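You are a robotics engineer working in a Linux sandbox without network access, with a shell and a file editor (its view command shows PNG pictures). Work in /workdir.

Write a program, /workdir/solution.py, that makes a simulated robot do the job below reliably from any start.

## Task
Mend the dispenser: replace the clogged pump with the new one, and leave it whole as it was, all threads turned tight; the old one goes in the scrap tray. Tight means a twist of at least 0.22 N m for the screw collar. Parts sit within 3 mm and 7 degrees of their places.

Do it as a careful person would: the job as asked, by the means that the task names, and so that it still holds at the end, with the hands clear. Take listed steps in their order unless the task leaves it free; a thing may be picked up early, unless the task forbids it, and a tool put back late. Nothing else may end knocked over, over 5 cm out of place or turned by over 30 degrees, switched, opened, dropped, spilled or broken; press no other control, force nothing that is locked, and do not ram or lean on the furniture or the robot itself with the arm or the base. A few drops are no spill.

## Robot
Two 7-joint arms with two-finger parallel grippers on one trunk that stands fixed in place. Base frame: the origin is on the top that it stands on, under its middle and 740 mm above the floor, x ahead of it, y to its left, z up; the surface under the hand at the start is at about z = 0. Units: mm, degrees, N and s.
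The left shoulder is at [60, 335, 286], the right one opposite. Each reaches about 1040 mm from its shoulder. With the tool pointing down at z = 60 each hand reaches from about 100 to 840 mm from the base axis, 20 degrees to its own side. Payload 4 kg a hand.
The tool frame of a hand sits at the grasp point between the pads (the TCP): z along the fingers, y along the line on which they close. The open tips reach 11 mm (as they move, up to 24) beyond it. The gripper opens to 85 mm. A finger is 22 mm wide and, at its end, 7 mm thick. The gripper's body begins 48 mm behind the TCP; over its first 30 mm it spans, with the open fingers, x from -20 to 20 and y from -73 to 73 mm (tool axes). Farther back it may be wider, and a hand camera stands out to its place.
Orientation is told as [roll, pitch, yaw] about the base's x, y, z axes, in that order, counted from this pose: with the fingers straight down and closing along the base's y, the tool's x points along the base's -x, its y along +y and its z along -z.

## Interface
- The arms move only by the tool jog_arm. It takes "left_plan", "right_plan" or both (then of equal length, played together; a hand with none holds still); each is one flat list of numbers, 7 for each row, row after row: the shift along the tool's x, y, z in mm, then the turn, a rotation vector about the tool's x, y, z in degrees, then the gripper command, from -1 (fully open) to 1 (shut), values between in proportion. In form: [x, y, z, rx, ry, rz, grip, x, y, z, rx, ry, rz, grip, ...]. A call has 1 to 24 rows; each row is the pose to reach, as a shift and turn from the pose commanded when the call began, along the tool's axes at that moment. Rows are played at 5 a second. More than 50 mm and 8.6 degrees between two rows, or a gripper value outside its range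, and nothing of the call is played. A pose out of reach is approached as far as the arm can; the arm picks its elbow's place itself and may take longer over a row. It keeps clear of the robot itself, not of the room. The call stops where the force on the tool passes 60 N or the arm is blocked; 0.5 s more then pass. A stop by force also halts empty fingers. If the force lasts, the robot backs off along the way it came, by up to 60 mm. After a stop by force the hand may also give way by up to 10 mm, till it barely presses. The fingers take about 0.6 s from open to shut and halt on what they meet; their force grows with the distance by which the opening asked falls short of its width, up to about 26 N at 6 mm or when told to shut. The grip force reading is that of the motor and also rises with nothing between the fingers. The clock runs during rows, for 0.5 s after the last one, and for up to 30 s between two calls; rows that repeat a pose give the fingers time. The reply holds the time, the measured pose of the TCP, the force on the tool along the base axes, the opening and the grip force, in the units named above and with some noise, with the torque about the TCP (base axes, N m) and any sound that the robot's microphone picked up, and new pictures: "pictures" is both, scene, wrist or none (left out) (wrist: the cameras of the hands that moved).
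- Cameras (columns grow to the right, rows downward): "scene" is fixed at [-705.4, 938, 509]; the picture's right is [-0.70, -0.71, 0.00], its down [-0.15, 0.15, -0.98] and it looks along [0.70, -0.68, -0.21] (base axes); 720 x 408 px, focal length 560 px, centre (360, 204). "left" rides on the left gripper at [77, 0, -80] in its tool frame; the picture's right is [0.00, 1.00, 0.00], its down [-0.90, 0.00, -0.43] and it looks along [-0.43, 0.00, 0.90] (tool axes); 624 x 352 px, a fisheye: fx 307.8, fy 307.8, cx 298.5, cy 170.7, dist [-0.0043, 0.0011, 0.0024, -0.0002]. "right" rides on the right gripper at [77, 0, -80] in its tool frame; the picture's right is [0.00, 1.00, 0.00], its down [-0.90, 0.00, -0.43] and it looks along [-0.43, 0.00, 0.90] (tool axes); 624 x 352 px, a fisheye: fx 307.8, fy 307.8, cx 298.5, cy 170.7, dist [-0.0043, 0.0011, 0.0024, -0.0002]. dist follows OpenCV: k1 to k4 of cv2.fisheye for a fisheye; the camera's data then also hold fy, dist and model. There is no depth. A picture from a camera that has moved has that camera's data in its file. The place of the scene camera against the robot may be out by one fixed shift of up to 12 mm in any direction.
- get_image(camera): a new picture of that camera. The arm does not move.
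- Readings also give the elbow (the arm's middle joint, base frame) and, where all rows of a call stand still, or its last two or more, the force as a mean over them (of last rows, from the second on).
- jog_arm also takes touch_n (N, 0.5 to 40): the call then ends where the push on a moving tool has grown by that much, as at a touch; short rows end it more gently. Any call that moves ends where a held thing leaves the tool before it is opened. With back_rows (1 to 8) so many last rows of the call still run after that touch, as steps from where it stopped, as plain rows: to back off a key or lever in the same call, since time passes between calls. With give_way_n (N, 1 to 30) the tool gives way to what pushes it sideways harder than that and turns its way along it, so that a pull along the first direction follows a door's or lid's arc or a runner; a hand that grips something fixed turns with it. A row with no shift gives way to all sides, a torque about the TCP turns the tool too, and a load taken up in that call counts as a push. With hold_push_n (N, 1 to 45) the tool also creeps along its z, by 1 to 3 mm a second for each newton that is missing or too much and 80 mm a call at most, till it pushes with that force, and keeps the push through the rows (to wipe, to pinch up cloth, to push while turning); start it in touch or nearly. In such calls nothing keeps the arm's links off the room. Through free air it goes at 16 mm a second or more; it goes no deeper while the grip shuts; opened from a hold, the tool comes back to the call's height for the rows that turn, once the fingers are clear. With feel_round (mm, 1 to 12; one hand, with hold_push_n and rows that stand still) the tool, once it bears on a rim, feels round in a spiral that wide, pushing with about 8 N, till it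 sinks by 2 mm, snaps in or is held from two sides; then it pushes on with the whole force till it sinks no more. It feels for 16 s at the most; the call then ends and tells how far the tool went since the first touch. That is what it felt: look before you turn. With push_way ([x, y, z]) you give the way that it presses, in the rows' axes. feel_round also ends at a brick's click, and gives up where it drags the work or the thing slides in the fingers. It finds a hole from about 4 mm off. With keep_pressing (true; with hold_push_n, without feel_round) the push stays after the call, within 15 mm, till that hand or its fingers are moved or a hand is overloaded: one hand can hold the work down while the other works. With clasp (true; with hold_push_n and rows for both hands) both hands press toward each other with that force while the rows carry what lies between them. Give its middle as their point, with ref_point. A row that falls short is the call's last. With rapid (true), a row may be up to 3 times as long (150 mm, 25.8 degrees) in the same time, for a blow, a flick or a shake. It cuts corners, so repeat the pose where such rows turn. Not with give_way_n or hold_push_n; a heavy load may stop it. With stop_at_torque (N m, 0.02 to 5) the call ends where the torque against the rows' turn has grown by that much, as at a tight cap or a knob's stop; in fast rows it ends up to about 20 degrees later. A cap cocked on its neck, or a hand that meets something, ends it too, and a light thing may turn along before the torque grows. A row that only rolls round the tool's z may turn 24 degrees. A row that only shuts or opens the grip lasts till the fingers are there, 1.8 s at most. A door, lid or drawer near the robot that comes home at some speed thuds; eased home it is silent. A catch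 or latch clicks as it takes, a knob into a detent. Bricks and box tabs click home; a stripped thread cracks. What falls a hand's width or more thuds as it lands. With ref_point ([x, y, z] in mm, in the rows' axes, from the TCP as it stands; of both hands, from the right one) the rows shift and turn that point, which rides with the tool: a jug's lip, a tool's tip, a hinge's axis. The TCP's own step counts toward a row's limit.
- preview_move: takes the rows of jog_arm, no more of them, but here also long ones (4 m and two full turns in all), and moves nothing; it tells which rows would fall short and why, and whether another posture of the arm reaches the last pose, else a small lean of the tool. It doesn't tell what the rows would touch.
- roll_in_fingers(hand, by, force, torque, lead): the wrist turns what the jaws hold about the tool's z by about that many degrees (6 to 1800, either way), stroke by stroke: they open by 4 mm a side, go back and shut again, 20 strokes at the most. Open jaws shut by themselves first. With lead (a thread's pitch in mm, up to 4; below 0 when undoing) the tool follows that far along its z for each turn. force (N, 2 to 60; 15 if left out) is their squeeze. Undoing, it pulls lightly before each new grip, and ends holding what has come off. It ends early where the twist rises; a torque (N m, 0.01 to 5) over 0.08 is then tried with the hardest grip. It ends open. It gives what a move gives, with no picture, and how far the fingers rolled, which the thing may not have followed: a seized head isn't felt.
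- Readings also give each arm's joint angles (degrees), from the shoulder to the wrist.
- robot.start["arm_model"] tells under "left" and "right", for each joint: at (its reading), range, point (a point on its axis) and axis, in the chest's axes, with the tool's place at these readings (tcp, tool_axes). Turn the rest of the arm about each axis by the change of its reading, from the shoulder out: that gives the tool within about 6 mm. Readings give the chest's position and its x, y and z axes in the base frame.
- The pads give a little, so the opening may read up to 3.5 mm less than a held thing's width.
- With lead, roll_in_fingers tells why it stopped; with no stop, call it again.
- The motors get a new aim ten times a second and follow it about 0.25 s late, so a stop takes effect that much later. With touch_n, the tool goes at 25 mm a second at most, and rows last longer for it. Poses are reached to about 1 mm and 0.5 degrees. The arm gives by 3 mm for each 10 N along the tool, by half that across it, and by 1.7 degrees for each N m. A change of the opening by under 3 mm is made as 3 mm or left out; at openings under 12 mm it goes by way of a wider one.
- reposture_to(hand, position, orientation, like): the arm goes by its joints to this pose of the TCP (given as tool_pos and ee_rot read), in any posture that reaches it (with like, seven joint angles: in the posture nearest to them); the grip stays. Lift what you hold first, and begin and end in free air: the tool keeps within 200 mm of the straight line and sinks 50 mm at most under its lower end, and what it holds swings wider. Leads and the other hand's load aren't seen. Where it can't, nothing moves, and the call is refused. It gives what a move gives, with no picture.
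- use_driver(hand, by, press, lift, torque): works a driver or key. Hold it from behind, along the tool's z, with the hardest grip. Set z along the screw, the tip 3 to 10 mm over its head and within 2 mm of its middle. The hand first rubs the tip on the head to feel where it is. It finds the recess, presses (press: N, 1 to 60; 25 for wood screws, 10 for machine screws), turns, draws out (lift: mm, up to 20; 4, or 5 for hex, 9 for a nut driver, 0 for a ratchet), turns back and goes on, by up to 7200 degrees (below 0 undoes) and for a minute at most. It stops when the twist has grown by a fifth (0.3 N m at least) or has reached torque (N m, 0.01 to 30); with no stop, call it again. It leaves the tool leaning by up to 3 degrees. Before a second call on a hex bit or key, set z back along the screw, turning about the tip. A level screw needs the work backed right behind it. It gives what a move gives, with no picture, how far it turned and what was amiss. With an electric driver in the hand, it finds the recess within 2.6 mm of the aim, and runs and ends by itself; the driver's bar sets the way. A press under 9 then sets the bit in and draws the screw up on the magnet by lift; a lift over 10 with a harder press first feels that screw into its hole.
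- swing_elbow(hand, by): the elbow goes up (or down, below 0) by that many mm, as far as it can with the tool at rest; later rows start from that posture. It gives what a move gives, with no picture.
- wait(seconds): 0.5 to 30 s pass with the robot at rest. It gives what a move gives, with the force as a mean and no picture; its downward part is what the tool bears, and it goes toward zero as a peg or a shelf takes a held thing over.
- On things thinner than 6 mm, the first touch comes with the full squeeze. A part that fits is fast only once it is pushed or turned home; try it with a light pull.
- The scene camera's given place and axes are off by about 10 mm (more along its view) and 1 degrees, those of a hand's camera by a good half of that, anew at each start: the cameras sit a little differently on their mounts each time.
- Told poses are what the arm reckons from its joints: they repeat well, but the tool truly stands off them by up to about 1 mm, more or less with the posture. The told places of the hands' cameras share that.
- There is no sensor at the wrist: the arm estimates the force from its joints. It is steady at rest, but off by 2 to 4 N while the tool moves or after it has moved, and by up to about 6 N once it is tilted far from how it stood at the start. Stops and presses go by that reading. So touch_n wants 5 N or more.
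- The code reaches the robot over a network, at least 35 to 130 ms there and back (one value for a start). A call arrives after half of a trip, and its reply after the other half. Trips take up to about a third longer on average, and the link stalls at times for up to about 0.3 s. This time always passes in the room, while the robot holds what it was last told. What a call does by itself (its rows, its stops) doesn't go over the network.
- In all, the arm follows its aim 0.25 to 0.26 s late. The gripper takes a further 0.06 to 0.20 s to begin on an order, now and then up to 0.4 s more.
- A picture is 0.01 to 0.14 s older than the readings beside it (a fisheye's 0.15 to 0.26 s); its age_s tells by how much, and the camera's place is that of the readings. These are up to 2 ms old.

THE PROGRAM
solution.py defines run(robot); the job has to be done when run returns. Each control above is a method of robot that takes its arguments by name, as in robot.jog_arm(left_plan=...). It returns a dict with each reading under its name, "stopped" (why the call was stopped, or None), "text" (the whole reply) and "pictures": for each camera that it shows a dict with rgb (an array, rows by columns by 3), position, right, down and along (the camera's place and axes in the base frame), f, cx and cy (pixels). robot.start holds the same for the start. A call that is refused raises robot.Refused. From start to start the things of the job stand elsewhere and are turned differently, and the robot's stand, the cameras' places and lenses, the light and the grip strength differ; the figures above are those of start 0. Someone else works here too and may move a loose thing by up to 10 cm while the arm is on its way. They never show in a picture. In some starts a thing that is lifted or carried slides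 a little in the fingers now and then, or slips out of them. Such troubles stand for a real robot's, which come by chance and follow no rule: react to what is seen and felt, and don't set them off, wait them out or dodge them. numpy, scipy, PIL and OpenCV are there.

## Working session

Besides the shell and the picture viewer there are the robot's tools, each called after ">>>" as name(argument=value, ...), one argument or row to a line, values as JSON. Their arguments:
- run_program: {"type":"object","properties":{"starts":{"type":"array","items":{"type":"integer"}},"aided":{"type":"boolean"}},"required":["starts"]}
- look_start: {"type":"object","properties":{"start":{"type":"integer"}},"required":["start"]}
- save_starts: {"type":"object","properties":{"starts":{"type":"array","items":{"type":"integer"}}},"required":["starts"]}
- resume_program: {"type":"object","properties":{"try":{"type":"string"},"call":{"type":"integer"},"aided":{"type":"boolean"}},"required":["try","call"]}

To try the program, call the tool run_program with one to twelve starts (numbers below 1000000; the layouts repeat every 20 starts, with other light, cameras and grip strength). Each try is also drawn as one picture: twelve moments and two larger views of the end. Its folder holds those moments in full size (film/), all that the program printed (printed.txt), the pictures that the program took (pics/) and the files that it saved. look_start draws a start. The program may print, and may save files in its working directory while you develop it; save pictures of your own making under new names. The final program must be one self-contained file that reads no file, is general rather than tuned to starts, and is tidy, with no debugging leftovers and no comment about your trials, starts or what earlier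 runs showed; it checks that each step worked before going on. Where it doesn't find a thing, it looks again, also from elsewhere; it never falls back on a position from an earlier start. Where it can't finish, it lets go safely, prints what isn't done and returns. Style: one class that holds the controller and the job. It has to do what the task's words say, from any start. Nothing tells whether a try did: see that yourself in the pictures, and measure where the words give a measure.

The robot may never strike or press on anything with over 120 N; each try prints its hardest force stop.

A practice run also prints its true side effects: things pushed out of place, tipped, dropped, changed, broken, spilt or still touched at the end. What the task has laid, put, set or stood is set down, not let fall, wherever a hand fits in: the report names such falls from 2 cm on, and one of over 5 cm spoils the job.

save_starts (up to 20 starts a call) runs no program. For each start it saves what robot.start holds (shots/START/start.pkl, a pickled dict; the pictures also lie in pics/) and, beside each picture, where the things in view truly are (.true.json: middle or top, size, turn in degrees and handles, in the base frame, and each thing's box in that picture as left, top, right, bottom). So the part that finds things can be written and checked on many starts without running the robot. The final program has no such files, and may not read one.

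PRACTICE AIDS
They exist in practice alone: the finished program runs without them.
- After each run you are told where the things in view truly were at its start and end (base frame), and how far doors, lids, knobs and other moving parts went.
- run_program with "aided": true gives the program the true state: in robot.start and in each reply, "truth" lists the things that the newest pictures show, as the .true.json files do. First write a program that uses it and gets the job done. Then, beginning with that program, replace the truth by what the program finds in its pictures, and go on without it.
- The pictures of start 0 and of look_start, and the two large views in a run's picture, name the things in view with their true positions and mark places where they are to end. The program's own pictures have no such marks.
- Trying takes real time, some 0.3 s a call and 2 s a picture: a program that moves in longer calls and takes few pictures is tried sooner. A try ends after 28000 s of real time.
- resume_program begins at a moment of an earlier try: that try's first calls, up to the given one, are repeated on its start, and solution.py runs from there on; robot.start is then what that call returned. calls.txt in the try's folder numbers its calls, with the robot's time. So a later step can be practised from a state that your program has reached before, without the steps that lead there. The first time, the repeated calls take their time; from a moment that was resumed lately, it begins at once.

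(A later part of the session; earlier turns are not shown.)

```bash
cd /workdir && wc -l dev/main.py && sed -n 1,420p dev/main.py
```

```text
1161 dev/main.py
"""Replace the clogged pump of the dispenser with the new one.

The left arm does the job, guided by its hand camera. Lengths are in mm and angles in degrees.
A pose is [x, y, z, roll, pitch, yaw] in the base frame. In the hand's own frame, as used here,
the fingers point along -z and close along y, and the camera stands out towards -x.
"""
from collections import namedtuple
from itertools import product

import cv2
import numpy as np
from scipy.ndimage import distance_transform_edt, map_coordinates
from scipy.spatial.transform import Rotation

RING = 24               # points on each circle of a shape


def rotation(pose):
    return Rotation.from_euler("xyz", pose[-3:], degrees=True).as_matrix()


def turn(vector):
    return Rotation.from_rotvec(vector, degrees=True).as_matrix()


def turn_between(a, b):
    return Rotation.from_matrix(a.T @ b).as_rotvec(degrees=True)


def at(xy, z, yaw=0, roll=0, pitch=0):
    return np.array([xy[0], xy[1], z, roll, pitch, yaw], float)


def placed(points, pose):
    return points @ rotation(pose).T + pose[:3]


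def raised(pose, by):
    return pose + [0, 0, by, 0, 0, 0]


def backed(pose, by):
    return np.r_[placed(np.array([0, 0, by]), pose), pose[3:]]


def tilt(pose):
    return np.degrees(np.arccos(np.clip(rotation(pose)[2, 2], -1, 1)))


def apart(a, b):
    return np.hypot(a[0] - b[0], a[1] - b[1])


def wrap(angle):
    return (angle + 180) % 360 - 180


def ramp(value, zero, one):
    return np.clip((value - zero) / (one - zero), 0, 1)


def lathe(*profile):
    a = np.linspace(0, 2 * np.pi, RING, endpoint=False)
    return np.vstack([np.c_[r * np.cos(a), r * np.sin(a), np.full(RING, z)] for r, z in profile])


def rod(radius, a, b):
    way = np.subtract(b, a)
    body = lathe((radius, 0), (radius, np.linalg.norm(way)))
    return body @ turn([0, np.degrees(np.arctan2(way[0], way[2])), 0]).T + a


def box(xs, ys, zs):
    return np.array([[x, y, z] for x in xs for y in ys for z in zs], float)


HEAD, SLEEVE, COLLAR, OLD, NEW = "pump head", "stroke sleeve", "screw collar", "clogged pump", "new pump"

# Shapes are lists of convex pieces. A pump's origin lies under its flange, that of the others in their foot.
PUMP = [lathe((4, -125), (4, -95)), lathe((4, -95), (4, -66)), lathe((4, -70), (11, -58), (11, 0)),
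        lathe((17, 0), (17, 3)), lathe((10.5, 3), (10.5, 14)), lathe((6, 14), (6, 72))]
FLANGE, STEM_END = lathe((17, 3)), lathe((5.8, 72))
COLLAR_HOLE = lathe((11.5, 17.5))

# width: between the pads; grip: height of the TCP over the origin; seat: height of the origin in the
# dispenser; rests: (roll, pitch) in which the part can lie on the bench.
PARTS = {
    HEAD: dict(colour="orange", width=32, grip=33.5, seat=203.5, rests=[(0, 0), (80, 8), (-80, 8), (180, 0)],
               shape=[lathe((12.5, 0), (12.5, 18)), lathe((14, 14.5), (16, 20.7), (16, 27.7), (12.7, 31.4)),
                      rod(3.75, (10, 0, 23.7), (40, 0, 23.3)), rod(3.75, (40, 0, 23.3), (65, 0, 23)),
                      rod(3.75, (65, 0, 23), (67.2, 0, 12))]),
    SLEEVE: dict(colour="black", width=21, grip=27, seat=163, rests=[(0, 0), (0, 90)],
                 shape=[lathe((10.5, 0), (10.5, 19.5))]),
    COLLAR: dict(colour="orange", width=46.5, grip=29.5, seat=136.6, rests=[(0, 0), (180, 0), (0, 90)],
                 shape=[lathe((23.5, 0), (23.5, 16), (23, 18.5))]),
    OLD: dict(colour="ochre", width=12, grip=63, seat=149, rests=[(0, 84)], shape=PUMP),
    NEW: dict(colour="white", width=12, grip=63, seat=149, rests=[(0, 84)], shape=PUMP),
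}
STEM_TOP = 221          # height of the stem's end in the dispenser
STAND_TOP = 142         # height of the plate in which the new pump hangs
THREAD_PITCH = 4
THREAD_LENGTH = 8
TRAY = (133, 63, 32)    # half length, half width, height
TRAY_FLOOR = 4
TALL = 275              # height taken for anything else that stands on the bench
LOW = 22                # height kept free everywhere for loose things that may have been moved
TRIES = 5               # for each step of the job
TIGHT = 0.3             # N m; the 0.22 asked for, with a margin for the torque reading

# Weights of red, green and blue under which a colour is brighter than what lies around it.
CONTRAST = {"orange": (1, -1.6, 0.6), "hole": (-1, 1.6, -0.6), "black": (-0.6, 0, 0),
            "white": (-1.5, 0, 1.8), "ochre": (0, 1, -1.2)}

WORK_YAW = 180          # the camera looks back at the robot, with the bright bench filling its picture
SIDE_YAW = 220          # a level hand comes from the side of its own shoulder
RUN_UP = 40             # the last stretch towards a part, which is gone gently
YAWS = range(-30, 391, 10)
SHOULDER = (60, 335, 286)
HAND_LENGTH = 317       # from the TCP to the middle of the wrist
TIGHTEST_FOLD = 255     # least distance from there to the shoulder
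READY = [280, 230, 440, 0, 0, WORK_YAW]
READY_POSTURE = [0, 0, -20, 95, 0, 85, -20]
STATIONS = [at((x, y), 420, WORK_YAW) for x, y in ((390, 180), (200, 230), (200, -50), (340, -50))]
MORE_STATIONS = [at((300, 120), 400, 250), at((220, 250), 400, 110), at((200, -130), 400, 110)]
ROBOT = [(at((0, 0), 0), 70, 50, 150), (at((-50, 0), 0), 80, 35, 350),
         (at((60, 332), 0), 47, 47, 340), (at((60, -332), 0), 47, 47, 340)]
TOOL_AXES = np.diag([-1.0, 1.0, -1.0])

# set_down: roll and pitch of the hand for setting the part down again, if this grip won't do for the job.
Grasp = namedtuple("Grasp", "cost hand opening width set_down", defaults=[None])

CELL = 2.5
GRID = np.stack(np.meshgrid(np.arange(-150, 700, CELL), np.arange(-600, 650, CELL), indexing="ij"), -1)


class DispenserRepair:
    """The arm's controller, its sight and the job. A step that goes wrong raises RuntimeError."""

    def __init__(self, robot):
        self.robot = robot
        self.reading = dict(robot.start)
        self.hand = np.r_[self.reading["left_tool_pos"], self.reading["left_ee_rot"]]
        self.aim = self.hand[:3], rotation(self.hand)   # the pose that the robot takes as commanded
        self.opening = 85
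        self.mount = np.zeros(6)    # correction of the camera's place: shift and turn in its own axes
        self.cast = None            # how the camera shows grey
        self.where = {}             # last known pose of each part
        self.held = None            # name of the part in the fingers
        self.hold = None            # its pose in the hand's frame
        self.missed = []            # hand poses at which a grasp came to nothing
        self.fallen = None          # name of the part that slipped out last
        self.last_view = None       # the close view in which a part was last found
        self.dispenser = self.stand = self.tray = None
        self.clearing = None        # middle of the widest free patch of the bench
        self.far_edge = np.inf      # x at which the bench ends and the wall may begin
        self.bench_margin = np.zeros(GRID.shape[:2])            # distance from all that isn't bare bench
        self.tall_distance = np.full(GRID.shape[:2], np.inf)    # distance from tall or unseen things

    # ---------------------------------------------------------------- moving

    def note(self, reply):
        """Take in a reply. The hand's yaw is counted on through full turns, as the wrist is."""
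        wrist_turn = reply["left_joint angles"][6] - self.reading["left_joint angles"][6]
        expected = self.hand[5] - wrist_turn
        self.reading.update(reply)
        self.hand = np.r_[reply["left_tool_pos"], reply["left_ee_rot"]]
        self.hand[5] = expected + wrap(self.hand[5] - expected)
        self.aim = self.hand[:3], rotation(self.hand)
        return reply["stopped"]

    def rows(self, poses):
        position, axes = self.aim
        rows, last = [], np.zeros(3)
        for pose in poses:
            short = turn_between(axes, rotation(pose))
            long = short * (1 - 360 / max(np.linalg.norm(short), 1e-6))
            last = min(short, long, key=lambda vector: np.linalg.norm(vector - last))
            rows += [*(pose[:3] - position) @ axes @ TOOL_AXES, *last @ TOOL_AXES, 1 - 2 * self.opening / 85]
        return [float(number) for number in rows]

    def jog(self, poses, **options):
        """Play poses as the rows of one call; returns why it stopped, or None."""
        gap = self.gap()
        stopped = self.note(self.robot.jog_arm(left_plan=self.rows(poses), **options))
        end = poses[-1]
        if not stopped and self.has_reached(end, 4):
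            self.hand[5] = end[5] + wrap(self.hand[5] - end[5])
            self.aim = end[:3], rotation(end)
        if self.held and self.gap() < max(3, gap - 8):
            self.lose()
        return stopped

    def stay(self, count=2, **options):
        """A call whose rows stand still, so that only the fingers or the options act."""
        aim = self.aim
        row = [0, 0, 0, 0, 0, 0, 1 - 2 * self.opening / 85]
        if not self.note(self.robot.jog_arm(left_plan=row * count, **options)) and not options:
            self.aim = aim

    def slide(self, goal, step, swing=7, **options):
        """Go straight towards goal, by step mm and swing degrees a row; returns why it stopped, or None."""
        way = goal - self.hand
        count = int(np.ceil(max(np.linalg.norm(way[:3]) / step, np.linalg.norm(way[3:]) / swing, 1)))
        poses = [self.hand + way * (k + 1) / count for k in range(count)]
        for first in range(0, count, 24):
            stopped = self.jog(poses[first:first + 24], **options)
            if stopped:
                return stopped
        return None

    def touch(self, goal, step=1.3, force=5):
        """Go gently towards goal; True if the hand met something on the way."""
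        return bool(self.slide(goal, step, touch_n=force))

    def move(self, goal, step=35):
        """A move through free air, which has to arrive."""
        stopped = self.slide(goal, step)
        if stopped or not self.has_reached(goal, 7):
            raise RuntimeError(f"the hand did not reach {np.round(goal[:3])}: {stopped or 'out of reach'}")
        # The next call makes up for a part of the miss; all of it would overshoot.
        position, axes = self.aim
        self.aim = (position + 0.4 * (self.hand[:3] - position),
                    axes @ turn(0.4 * turn_between(axes, rotation(self.hand))))

    def settle(self, goal):
        for _ in range(2):
            if apart(self.hand, goal) > 0.5:
                self.move(goal, 10)

    def has_reached(self, goal, tolerance):
        misses = goal[:3] - self.hand[:3], turn_between(rotation(goal), rotation(self.hand))
        return np.linalg.norm(misses, axis=1).max() < tolerance

    def fingers(self, opening):
        if opening != self.opening:
            self.opening = opening
            self.stay()

    def gap(self):
        return self.reading["left_finger_gap"]

    def twist(self):
        return self.reading["left_ft_torque"][2]

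    def route(self, goal):
        """Waypoints up, across and down; none if the hand would jut over the bench's far edge at the goal.

        The hand crosses upright and turns where it clears that edge or, if that keeps it lower, over the clearing.
        """
        body = self.body(self.gap())
        if placed(body, goal)[:, 0].max() > self.far_edge:
            return []
        ends = np.array([self.hand, goal]) * [1, 1, 0, 1, 1, 1]
        upright = ends * [1, 1, 1, 0, 0, 1]
        inward = upright.copy()
        inward[:, 0] = np.minimum(ends[:, 0], self.far_edge - apart(body.T, (0, 0)).max())
        for pose in upright:
            pose[0] -= max(0, placed(body, pose)[:, 0].max() - self.far_edge)
        across = inward if abs(goal[5] - self.hand[5]) > 5 else []
        waypoints = self.lifted([ends[0], upright[0], *across, upright[1], ends[1]], body, goal)
        if self.held:
            roundabout = self.lifted([ends[0], *[np.r_[self.clearing, end[2:]] for end in ends], ends[1]], body, goal)
            if np.max(roundabout, 0)[2] < np.max(waypoints, 0)[2] - 30:
                return roundabout
        return waypoints

    def lifted(self, corners, body, goal):
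        """Give a ground track its heights. A small part is carried high only over what stands in its way."""
        track, bends = [corners[0]], [0]
        for a, b in zip(corners, corners[1:]):
            track += list(np.linspace(a, b, 2 + int(np.abs(b - a).max() / 10))[1:])
            bends.append(len(track) - 1)
        needs = np.array([self.lift_needed(body, pose) for pose in track])
        high = np.flatnonzero(needs > needs.min() + 50)
        rise, drop = 0, bends[-1]
        if self.held in (HEAD, SLEEVE, COLLAR) and len(high):
            rise, drop = max(high[0] - 2, rise), min(high[-1] + 2, drop)
        leaving, arrival = bends[len(bends) // 2 - 1], bends[len(bends) // 2]
        waypoints = []
        for first, last in ((0, rise), (rise, drop), (drop, bends[-1])):
            for k in [first, *[bend for bend in bends if first < bend < last], last]:
                end_height = self.hand[2] if k <= leaving else goal[2] if k >= arrival else 0
                waypoints.append(raised(track[k], max(end_height, needs[first:last + 1].max())))
        return waypoints + [goal]

    def travel(self, goal):
        waypoints = self.route(goal)
        if not waypoints:
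            raise RuntimeError("the wall is in the way")
        for waypoint in waypoints:
            if np.abs(waypoint - self.hand).max() > 2.5:
                self.move(waypoint, 28 if self.held else 35)

    def reaches(self, goal, run_up=0):
        """Whether the arm can travel to run_up behind the goal, and go on to it from there."""
        waypoints, poses = self.route(backed(goal, run_up)), [self.hand]
        if not waypoints:
            return False
        for waypoint in waypoints:
            way = np.abs(waypoint - poses[-1])
            if way.max() > 2.5:
                poses += list(np.linspace(poses[-1], waypoint, 2 + int(way[3:].max() / 60))[1:])
        return "every row is in reach" in self.robot.preview_move(left_plan=self.rows(poses[1:] + [goal]))["text"]

    def choose(self, options, run_up=0):
        """Of (cost, hand pose, ...) options, the cheapest that the arm can reach."""
        refused = []
        for _, goal, *rest in sorted(options, key=lambda option: option[0]):
            alike = any(np.abs((goal - other) / [60, 60, 60, 8, 8, 8]).max() < 1 for other in refused)
            if len(refused) < 40 and not alike and not self.unfolding(goal):
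                if self.reaches(goal, run_up):
                    return goal, *rest
                refused.append(goal)
        raise RuntimeError("the hand has no way to get there")

    def park_right_arm(self):
        """Stand the idle arm's elbow over its shoulder, clear of the left hand and of what is beside the bench."""
        joints = self.reading["right_joint angles"]
        yaw = float(-30 * np.sign(joints[6]))   # keeps the wrist off the end of its range
        self.note(self.robot.reposture_to(hand="right", position=self.reading["right_tool_pos"], orientation=[0, 0, yaw],
                                          like=[joints[0], 0, joints[0], 90, 0, 90, wrap(180 + yaw)]))

    def take_stance(self):
        """Bring the hand over the bench, in a posture with room in all joints."""
        if not self.held and self.opening == 0:
            self.fingers(round(self.gap()) + 18)
        self.travel(at((min(self.hand[0], READY[0]), max(self.hand[1], 0)), READY[2], self.hand[5]))
        self.note(self.robot.reposture_to(hand="left", position=READY[:3], orientation=READY[3:], like=READY_POSTURE))
        self.hand[5] = WORK_YAW + wrap(self.hand[5] - WORK_YAW)

    # ---------------------------------------------------------------- keeping clear

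    @staticmethod
    def tip(gap):
        """How far the fingertips reach beyond the TCP."""
        return np.interp(gap, [21, 32, 47, 60, 85], [24.3, 23.4, 21.4, 19.1, 11])

    def finger_pieces(self, gap):
        end, side = -self.tip(gap), gap / 2
        pieces = [box((-11, 11), (side, side + 7), (end, end + 19, end + 38)),
                  np.vstack([box((-7, 7), (side + 7, side + 12), [end + 22]),
                             box((-13, 13), (side + 7, side + 24), [end + 48])]),
                  np.vstack([box((-20, 20), (side + 4, side + 32), [end + 50]), box((-20, 20), (8, 40, 73), [75])])]
        return pieces + [piece * [1, -1, 1] for piece in pieces]

    def body(self, gap):
        """Points on the fingers, wrist, camera and load, in the hand's frame."""
        wrist = lathe((40, 80), (40, 115), *[(48, z) for z in range(150, 340, 35)])[::2]
        points = self.finger_pieces(gap) + [wrist, box((-100, -75, -50), (-25, 0, 25), (65, 110))]
        if self.held:
            points += [placed(piece[::3], self.hold) for piece in PARTS[self.held]["shape"]]
        return np.vstack(points)

    def blocks(self, leave_out=None):
        """The known things as upright blocks: (pose, half length, half width, height)."""
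        blocks = list(ROBOT)
        if self.dispenser is not None:
            blocks += [(self.dispenser, 70, 70, 10), (self.dispenser, 57, 57, 36), (self.dispenser, 46, 46, 150),
                       (self.stand, 42, 42, STAND_TOP), (self.tray, *TRAY[:2], TRAY_FLOOR)]
            for side in np.array([(1, 0), (-1, 0), (0, 1), (0, -1)]):
                middle = placed(np.r_[side * np.subtract(TRAY[:2], 3), 0], self.tray)
                blocks.append((at(middle, 0, self.tray[5]), *np.where(side, 3, TRAY[:2]), TRAY[2]))
        for name, pose in self.where.items():
            if name not in (self.held, leave_out):
                for piece in PARTS[name]["shape"]:
                    points = placed(piece, pose * [0, 0, 1, 1, 1, 0])
                    low, high = points.min(0), points.max(0)
                    middle = placed((low + high) / 2, at(pose, 0, pose[5]))
                    blocks.append((at(middle, 0, pose[5]), *(high - low)[:2] / 2, high[2]))
        return blocks

    @staticmethod
    def beside(points, pose, half_length, half_width):
        """Level distance of points from a block, below zero inside it."""
        out = np.abs((points[..., :2] - pose[:2]) @ rotation(pose)[:2, :2]) - [half_length, half_width]
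        return np.linalg.norm(np.maximum(out, 0), axis=-1) + np.minimum(out.max(-1), 0)

    @staticmethod
    def mapped(chart, points):
        cells = np.clip((points[..., :2] - GRID[0, 0]) / CELL + 0.5, 0, np.subtract(chart.shape, 1)).astype(int)
        return chart[cells[..., 0], cells[..., 1]]

    def clearance(self, points, blocks):
        """Least distance of the points from the things around, up to 40; below zero if they are inside one."""
        least = min(40, self.far_edge - 6 - points[:, 0].max(),
                    np.maximum(self.mapped(self.tall_distance, points), points[:, 2] - TALL).min())
        for *block, height in blocks:
            low = points[points[:, 2] < height + least]
            if len(low):
                least = min(least, np.maximum(self.beside(low, *block), low[:, 2] - height).min())
        return least

    @staticmethod
    def unfolding(pose):
        """How far the hand has to rise from a pose for which the arm can't fold tightly enough."""
        wrist = backed(pose, HAND_LENGTH)
        square = TIGHTEST_FOLD ** 2 - apart(wrist, SHOULDER) ** 2
        return max(0, SHOULDER[2] + np.sqrt(square) - wrist[2]) if square > 0 else 0

    def lift_needed(self, body, pose, margin=14):
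        """How far the hand has to rise from a pose to clear the bench and all that stands on it."""
        points = placed(body, pose)
        floor = np.where(self.mapped(self.tall_distance, points) < margin / 2, TALL, LOW)
        for *block, height in self.blocks():
            floor = np.maximum(floor, height * (self.beside(points, *block) < margin))
        return max(self.unfolding(pose), (floor + margin - points[:, 2]).max())

    def roomy(self, options, leave_out=None):
        """Those (cost, hand pose, opening, ...) options in which the hand fits, costing more the tighter they are."""
        bodies, blocks = {gap: self.body(gap) for gap in {option[2] for option in options}}, self.blocks(leave_out)
        rooms = [self.clearance(placed(bodies[gap], pose), blocks) for _, pose, gap, *_ in options]
        return [(cost + (40 - room) ** 2 / 12 + 15 * max(0, 3 - room), *rest)
                for (cost, *rest), room in zip(options, rooms) if room > -6]

    def chart_bench(self, views):
        """Chart where the bench is bare, and where something tall stands or nothing is known."""
        seen = {colour: np.nanmax([self.from_above(v, colour, 0) for v in views] + [0 * GRID[..., 0]], 0) > 0.5
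                for colour in ("wood", "white", "grey")}
        bare = cv2.medianBlur(np.uint8(seen["wood"] | (self.merged(views, "glare", 0) > 0.9)), 9) > 0
        tall = np.uint8(distance_transform_edt(~bare & ~seen["grey"]) * CELL > 70)
```

```bash
cd /workdir && sed -n 420,780p dev/main.py
```

```text
        tall = np.uint8(distance_transform_edt(~bare & ~seen["grey"]) * CELL > 70)
        white = cv2.morphologyEx(np.uint8(seen["white"] & ~bare), cv2.MORPH_OPEN, np.ones((5, 5), np.uint8))
        for *block, _ in self.blocks():
            distance = self.beside(GRID, *block)
            bare[distance < 0] = False
            white[distance < 25] = 0
        _, self.clearing = self.peak(distance_transform_edt(bare) * CELL - 0.2 * np.linalg.norm(GRID - SHOULDER[:2], axis=-1))
        row, column = np.int32((self.clearing - GRID[0, 0]) / CELL)
        corner = GRID[row + np.argmin(bare[row:, column]), column + np.argmin(bare[row, column:])]
        self.far_edge = corner[0]
        white[GRID[..., 1] >= corner[1]] = 0
        for contour in cv2.findContours(white, cv2.RETR_EXTERNAL, cv2.CHAIN_APPROX_SIMPLE)[0]:
            if cv2.contourArea(contour) * CELL ** 2 > 50 ** 2:
                cv2.fillConvexPoly(tall, cv2.convexHull(contour), 1)
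        self.bench_margin = distance_transform_edt(bare & (GRID < corner).all(-1) & (tall == 0)) * CELL
        self.tall_distance = (distance_transform_edt(1 - tall) - distance_transform_edt(tall)) * CELL

    # ---------------------------------------------------------------- seeing

    def look(self):
        aim = self.aim
        self.note(self.robot.wait(seconds=0.5))
        self.aim = aim
        return self.prepare(self.robot.get_image(camera="left")["pictures"]["left"])

    def prepare(self, picture):
        view = dict(picture, axes=np.c_[picture["right"], picture["down"], picture["along"]])
        rgb = cv2.GaussianBlur(np.float32(picture["rgb"]), (0, 0), 0.7)
        view["tones"] = 16 * np.sqrt(rgb + 4)
        fingers = np.zeros(rgb.shape[:2], np.uint8)
        for piece in self.finger_pieces(self.gap()):
            cv2.fillConvexPoly(fingers, cv2.convexHull(np.int32(self.project(view, placed(piece, self.hand)))), 1)
        view["fingers"] = cv2.dilate(fingers, np.ones((11, 11), np.uint8))
        if self.cast is None:
            lit = rgb[(rgb.min(2) > 80) & (rgb.max(2) < 0.95 * np.percentile(rgb, 99))]
            greys = lit[np.argsort(lit[:, 0] / lit[:, 2])[:len(lit) // 5]]
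            self.cast = np.median(greys / greys[:, 1:2], 0)
        return dict(view, **self.colours(*cv2.split(rgb / self.cast)))

    @staticmethod
    def colours(red, green, blue):
        """How much each pixel looks like each colour, from 0 to 1, whatever the exposure."""
        top = np.percentile(green, 99)
        yellow = (green - blue) / (green + 20)
        warm = ramp(yellow, 0.08, 0.13)
        glare = ramp(top - green, 22, 12) * float(np.mean(green > top - 10) > 0.06)
        warm = np.maximum(warm, ramp(yellow, 0.02, 0.045) * glare)    # overexposed wood keeps only a tinge
        orange = ramp((red - 1.6 * green + 0.6 * blue) / (red + 20), 0.12, 0.22) * ramp(red, 40, 70)
        plain = (1 - warm) * (1 - orange)
        return dict(glare=glare, orange=orange, ochre=ramp(yellow, 0.28, 0.36) * (1 - orange),
                    black=ramp(red, 120, 80) * ramp(red - blue, 35, 18),
                    grey=plain * ramp(green, 45, 65) * ramp(green / top, 0.9, 0.8),
                    white=plain * ramp(green / top, 0.55, 0.7),
                    wood=warm * (1 - orange) * ramp(green / top, 0.4, 0.55))

    def project(self, view, points, mount=None):
        mount = self.mount if mount is None else mount
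        rays = ((points - view["position"]) @ view["axes"] - mount[:3]) @ turn(mount[3:])
        across = np.hypot(rays[..., 0], rays[..., 1]) + 1e-9
        angle = np.arctan2(across, rays[..., 2])
        radius = angle * np.polyval([*view["dist"][::-1], 1], angle ** 2)
        return rays[..., :2] * (radius / across)[..., None] * [view["f"], view["fy"]] + [view["cx"], view["cy"]]

    @staticmethod
    def sample(image, pixels, outside):
        return map_coordinates(image, [pixels[..., 1], pixels[..., 0]], order=1, cval=outside)

    def from_above(self, view, colour, z):
        """How much each cell of the grid shows this colour at height z; NaN where the view doesn't tell."""
        pixels = self.project(view, np.dstack([GRID, np.full(GRID.shape[:2], z)]))
        return self.sample(np.where(view["fingers"], np.nan, view[colour]), pixels, np.nan)

    def merged(self, views, colour, z):
        charts = np.array([self.from_above(view, colour, z) for view in views])
        return np.float32(np.nansum(charts, 0) / np.maximum(np.isfinite(charts).sum(0), min(len(views), 3)))

    @staticmethod
    def match(inside, around, pieces):
        """Chart of how well the pieces, set on each cell, cover `inside` and are ringed by `around`."""
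        half = int(np.abs(np.vstack(pieces)[:, :2]).max() / CELL) + 7
        core = np.zeros((2 * half + 1, 2 * half + 1), np.uint8)
        for piece in pieces:
            cv2.fillConvexPoly(core, cv2.convexHull(np.int32(piece[:, 1::-1] / CELL + half + 0.5)), 1)
        ring = np.abs(distance_transform_edt(1 - core) - 3.5) < 1.5
        return (cv2.filter2D(inside, -1, np.float32(core / core.sum()))
                * cv2.filter2D(around, -1, np.float32(ring / ring.sum())))

    @staticmethod
    def peak(chart):
        cell = np.unravel_index(np.argmax(chart), chart.shape)
        return chart[cell], GRID[cell]

    def outline(self, view, pieces, pose, cover):
        """Visible points of a shape's outline: in its own frame, as pixels, and their outward normals."""
        hulls, points, normals = [], [], []
        for index, solid in enumerate([placed(piece, pose) for piece in pieces] + cover):
            pixels = self.project(view, solid)
            order = cv2.convexHull(np.float32(pixels), returnPoints=False)[:, 0]
            solid, pixels = solid[order], pixels[order]
            sides = np.roll(pixels, -1, 0) - pixels
            lengths = np.linalg.norm(sides, axis=1) + 1e-9
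            outward = np.c_[sides[:, 1], -sides[:, 0]] / lengths[:, None]
            hulls.append((outward, (pixels * outward).sum(1)))
            if index < len(pieces):
                ends = np.r_[0, np.cumsum(lengths)]
                along = np.arange(0, ends[-1], 2.5)
                side = np.searchsorted(ends, along, "right") - 1
                share = (along - ends[side]) / lengths[side]
                points.append(solid[side] + share[:, None] * (np.roll(solid, -1, 0) - solid)[side])
                normals.append(outward[side])
        points, normals = np.vstack(points), np.vstack(normals)
        pixels = self.project(view, points)
        visible = self.sample(view["fingers"], pixels, 1) == 0
        for outward, limits in hulls:
            visible &= ((pixels + 1.5 * normals) @ outward.T - limits).max(1) > 0
        return (points[visible] - pose[:3]) @ rotation(pose), pixels[visible], normals[visible]

    def edges(self, view, colour, pixels, normals, reach):
        """Where along each normal the colour ends, and how clearly (0 to 1)."""
        steps = np.arange(-reach - 1, reach + 1.1, 0.5)
        contrast = view["tones"] @ np.float32(CONTRAST[colour])
        profiles = self.sample(contrast, pixels[:, None] + steps[:, None] * normals[:, None], np.nan)
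        falls, steps = np.nan_to_num(profiles[:, :-4] - profiles[:, 4:]), steps[2:-2]
        best = np.argmax(falls * (1 - 0.5 * (steps / reach) ** 2), 1).clip(1, len(steps) - 2)
        before, fall, after = (falls[np.arange(len(best)), best + k] for k in (-1, 0, 1))
        offsets = steps[best] + 0.25 * np.clip((after - before) / np.maximum(2 * fall - before - after, 1e-3), -2, 2)
        return pixels + offsets[:, None] * normals, ramp(fall, 3, 11)

    def fit(self, views, model, guess, spread, reaches=(12, 8, 5, 4, 3, 2.5)):
        """Fit unknowns to the edges in the views; returns them and the share of the outline found in each view.

        model(unknowns) gives the camera's correction and a list of (pieces, colour, pose, cover).
        """
        guess, stiffness = np.array(guess, float), 2 / np.square(spread)
        unknowns = guess.copy()
        for reach in reaches:
            self.mount, shapes = model(unknowns)
            marks, weights, sources = [], [], []
            for number, view in enumerate(views):
                for index, (pieces, colour, pose, cover) in enumerate(shapes):
                    points, pixels, normals = self.outline(view, pieces, pose, cover)
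                    found, clearness = self.edges(view, colour, pixels, normals, reach)
                    marks.append((view, index, points, found, normals))
                    weights += list(clearness)
                    sources += [number] * len(points)

            def misses(values):
                mount, moved = model(values)
                return np.concatenate([((self.project(v, placed(p, moved[i][2]), mount) - edge) * n).sum(1)
                                       for v, i, p, edge, n in marks])

            miss = misses(unknowns)
            slopes = np.array([(misses(unknowns + d) - miss) / 0.05 for d in 0.05 * np.eye(len(guess))])
            change = np.zeros(len(guess))
            for _ in range(5):
                trust = weights / (1 + ((miss + change @ slopes) / (reach / 4)) ** 2)
                change = np.linalg.solve(slopes * trust @ slopes.T + np.diag(stiffness),
                                         -slopes @ (trust * miss) - stiffness * (unknowns - guess))
            unknowns = unknowns + change
        hits, sources = weights * (np.abs(miss + change @ slopes) < 1.5), np.array(sources, int)
        counts = np.bincount(sources, minlength=len(views))
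        return unknowns, np.bincount(sources, hits, len(views)) / np.maximum(counts, 15)

    def fit_part(self, name, views, guess):
        """Refine a part's pose; returns it and how much of its outline the least convinced view shows."""
        part = PARTS[name]
        if not 20 < tilt(guess) < 160:
            nose = rotation(guess)[:, 0]
            guess = at(guess, guess[2], np.degrees(np.arctan2(nose[1], nose[0])), 180 * (tilt(guess) > 90))
        top = placed(np.vstack(part["shape"]), guess)[:, 2].max()
        cover = []
        for other, pose in self.where.items():
            solids = [placed(piece, pose) for piece in PARTS[other]["shape"]]
            if other not in (name, self.held) and self.on_dispenser(pose) and self.on_dispenser(guess):
                cover += [s for s in solids if s[:, 2].max() > top - 3 or PARTS[other]["colour"] == part["colour"]]

        def model(pose):
            if name in (OLD, NEW) and tilt(guess) < 20:
                # Of a hanging pump only the faces that look up stand out.
                shapes = [([STEM_END], part["colour"], pose, [])]
                if not self.on_dispenser(guess):
                    shapes.append(([FLANGE], part["colour"], pose, [placed(piece, pose) for piece in PUMP[4:]]))
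                return self.mount, shapes
            hole = [([COLLAR_HOLE], "hole", pose, [])] if name == COLLAR and not cover else []
            return self.mount, [(part["shape"], part["colour"], pose, cover)] + hole

        lean = 6 if 20 < tilt(guess) < 160 else 0.7 if name == HEAD else 0.01
        pose, shown = self.fit(views, model, guess, [15, 15, 4, lean, lean, 20])
        return pose, shown.min()

    def on_dispenser(self, pose):
        return apart(pose, self.dispenser) < 10 and pose[2] > 120

    def could_lie_at(self, places):
        return (self.mapped(self.bench_margin, places) > 0) | (self.beside(places, self.tray, *TRAY[:2]) < -14)

    def lying_guesses(self, name, views):
        """Rough poses on the bench at which the views show something like this part."""
        part, guesses = PARTS[name], []
        for roll, pitch in part["rests"]:
            heights = placed(np.vstack(part["shape"]), at((0, 0), 0, 0, roll, pitch))[:, 2]
            level = heights.mean() - heights.min()
            inside = self.merged(views, part["colour"], level)
            around = self.merged(views, "wood", level) if name in (SLEEVE, NEW) else 1 - inside
            yaws = np.arange(0, 360, 10 if name in (OLD, NEW) else 15 if pitch or name == HEAD else 360)
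            charts = np.array([self.match(inside, around, [placed(piece, at((0, 0), 0, yaw, roll, pitch))
                                                           for piece in part["shape"]]) for yaw in yaws])
            charts *= self.could_lie_at(GRID)
            for _ in range(3):
                turned, *cell = np.unravel_index(np.argmax(charts), charts.shape)
                if charts[(turned, *cell)] < 0.2:
                    break
                guesses.append(at(GRID[tuple(cell)], -heights.min(), yaws[turned], roll, pitch))
                near = np.linalg.norm(GRID - GRID[tuple(cell)], axis=-1) < 25
                charts[(np.abs(wrap(yaws - yaws[turned])) < 50)[:, None, None] & near] = 0
        return guesses

    def recognise(self, name, views):
        """The part's pose if the views show it: where it was, on the dispenser, in the stand or on the bench."""
        pose, shown = self.fit_part(name, views, self.where[name])
        if shown > 0.8:
            return pose
        seat = PARTS[name]["seat"]
        heights = [seat] if name in (OLD, NEW) else np.linspace(seat, STEM_TOP, 4)
        guesses = [at(self.dispenser, z, self.dispenser[5]) for z in heights]
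        if name == NEW:
            guesses.append(at(self.stand, STAND_TOP))
        fits = [(pose, shown + 0.05)] + [self.fit_part(name, views, guess) for guess in guesses]
        lying = [self.fit_part(name, views, guess) for guess in self.lying_guesses(name, views)]
        pose, shown = max(fits + [fit for fit in lying if self.could_lie_at(fit[0])], key=lambda fit: fit[1])
        return pose if shown > 0.55 else None

    def spot_dispenser(self, views):
        collar = self.match(self.merged(views, "orange", 150), self.merged(views, "white", 135), [lathe((23, 0))])
        orange = self.merged(views, "orange", 230)
        score, xy = self.peak(collar * self.match(orange, 1 - orange, [lathe((16, 0))]))
        if score < 0.1:
            return None
        nozzle = box(np.arange(30, 65, 2.5), (-5, 0, 5), [0])
        return at(xy, 0, max(range(0, 360, 2), key=lambda yaw: self.mapped(orange, placed(nozzle, at(xy, 0, yaw))).sum()))

    def spot_stand(self, views):
        z = STAND_TOP + 3
        flange = self.match(self.merged(views, "white", z), self.merged(views, "wood", z), [lathe((15, 0))])
        stem = cv2.blur(self.merged(views, "white", STAND_TOP + 72), (5, 5))
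        score, xy = self.peak(flange * (0.5 + stem))
        return at(xy, 0) if score > 0.55 else None

    def spot_tray(self, views):
        wood, grey = self.merged(views, "wood", TRAY[2]), self.merged(views, "grey", TRAY[2] / 2)
        rim = box((-TRAY[0], TRAY[0]), (-TRAY[1], TRAY[1]), [0])
        peaks = {yaw: self.peak(self.match((1 - wood + grey) / 2, wood, [placed(rim, at((0, 0), 0, yaw))]))
                 for yaw in range(-90, 90, 5)}
        yaw = max(peaks, key=lambda y: peaks[y][0])
        return at(peaks[yaw][1], 0, yaw) if peaks[yaw][0] > 0.5 else None

    # ---------------------------------------------------------------- finding

    def look_from(self, station):
        self.travel(station)
        return self.look()

    def look_over(self, name, close):
        """Look at where the part is thought to be, from the first or from the second, closer viewpoint."""
        pose = self.where[name]
        points = placed(np.vstack(PARTS[name]["shape"]), pose)
        top = points[:, 2].max()
        if pose[2] > 120:
            xy, z, wish = pose, max(top, STEM_TOP) + 36, WORK_YAW + (-30 if close else 50)
        elif name in (OLD, NEW):
            xy, z, wish = points.mean(0), top + (130 if close else 260), WORK_YAW + (60 if close else 0)
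        else:
            xy, z, wish = pose, top + (50 if close else 160), WORK_YAW
        self.fingers(max(self.opening, 60))
        options = []
        for yaw in range(wish - 120, wish + 121, 30):
            for back in (0, z - top):
                viewpoint = at(placed(np.array([-back, 0, 0]), at(xy, z, yaw)), z, yaw)
                lift = self.lift_needed(self.body(self.gap()), viewpoint) + 0.1
                options.append((lift + abs(yaw - wish) / 3 + 45 * (back > 0), raised(viewpoint, lift)))
        options += [(1000 + apart(station, pose), station) for station in STATIONS if apart(station, self.hand) > 20]
        return self.look_from(*self.choose(options))

    def find(self, name):
        """Find a part in two views: where it was last seen, else from all over the bench. Returns its pose."""
        for station in [None, None, *STATIONS, *MORE_STATIONS, None]:
            if station is not None and not self.reaches(station):
                continue
            views = [self.look_over(name, False) if station is None else self.look_from(station)]
            pose = self.recognise(name, views)
            if pose is None:
                continue
            self.where[name] = pose
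            views.append(self.look_over(name, True))
            pose = self.recognise(name, views)
            if pose is not None:
                self.where[name], self.last_view = pose, views[-1]
                return pose
        raise RuntimeError(f"the {name} is nowhere to be seen")

    def search(self, spot, views, what):
        """Apply a spotter to the views, adding views from elsewhere until it finds its thing."""
        for station in [None, *MORE_STATIONS]:
            if station is not None and self.reaches(station):
                views.append(self.look_from(station))
            found = spot(views)
            if found is not None:
                return found
        raise RuntimeError(f"the {what} is nowhere to be seen")

    def measure_dispenser(self, rough, views):
        """Find the dispenser's axis, the heading of its nozzle and the camera's true place all in one."""
        def model(x):
            axis = at(x, 0)
            head = at(x, x[4], x[2], 0, x[3])
            collar = raised(axis, PARTS[COLLAR]["seat"])
            stem = [placed(lathe((10.5, 156), (10.5, 183)), axis), placed(lathe((6, 183), (6, STEM_TOP)), axis)]
            head_solids = [placed(piece, head) for piece in PARTS[HEAD]["shape"]]
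            return x[5:], [(PARTS[COLLAR]["shape"], "orange", collar, stem + head_solids),
                           (PARTS[HEAD]["shape"], "orange", head, [placed(PARTS[COLLAR]["shape"][0], collar)])]

        guess = [*rough[:2], rough[5], 1, PARTS[HEAD]["seat"], *np.zeros(6)]
        spread = [15, 15, 15, 2, 1, 6, 6, 6, 0.6, 0.6, 0.6]
        x, shown = self.fit(views, model, guess, spread, (30, 22, 16, 10, 6, 4, 3, 2.5, 2.5))
        if shown[:3].min() < 0.7:
            self.mount = np.zeros(6)
            raise RuntimeError("the dispenser's outline doesn't match")
        self.mount = x[5:]
        return at(x, 0, x[2])

    # ---------------------------------------------------------------- handling

    def lose(self):
        """The held part has slipped out: it is first looked for below the hand."""
        name = self.fallen = self.held
        self.held = None
        below = at(placed(self.hold[:3], self.hand), 0)
        if apart(below, self.dispenser) < 25:
            below = at(self.dispenser, PARTS[name]["seat"], self.dispenser[5])
        elif name == NEW and apart(below, self.stand) < 25:
            below = raised(self.stand, STAND_TOP)
        self.where[name] = below
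        raise RuntimeError(f"the {name} slipped out of the fingers")

    def carried(self, hand):
        """Pose of the held part for a pose of the hand."""
        angles = Rotation.from_matrix(rotation(hand) @ rotation(self.hold)).as_euler("xyz", degrees=True)
        return np.r_[placed(self.hold[:3], hand), angles]

    def carrying(self, target, point=(0, 0, 0)):
        """Hand pose, at the target's angles, that brings a point of the held part to the target's place."""
        return np.r_[2 * target[:3] - placed(placed(np.array(point), self.hold), target), target[3:]]

    def pinch(self, centre, depth, width, yaw, roll=0, pitch=0):
        """Hand pose whose fingertips reach that deep beyond a point, as far as the bench lets them."""
        goal = backed(at(centre, centre[2], yaw, roll, pitch), self.tip(width) - depth)
        tips = np.vstack(self.finger_pieces(width) + self.finger_pieces(width + 16))
        return raised(goal, max(0, 1.5 - placed(tips, goal)[:, 2].min()))

    def grasps(self, name):
        """Ways to take the part for its use or, if it has fallen over, to stand it up."""
```

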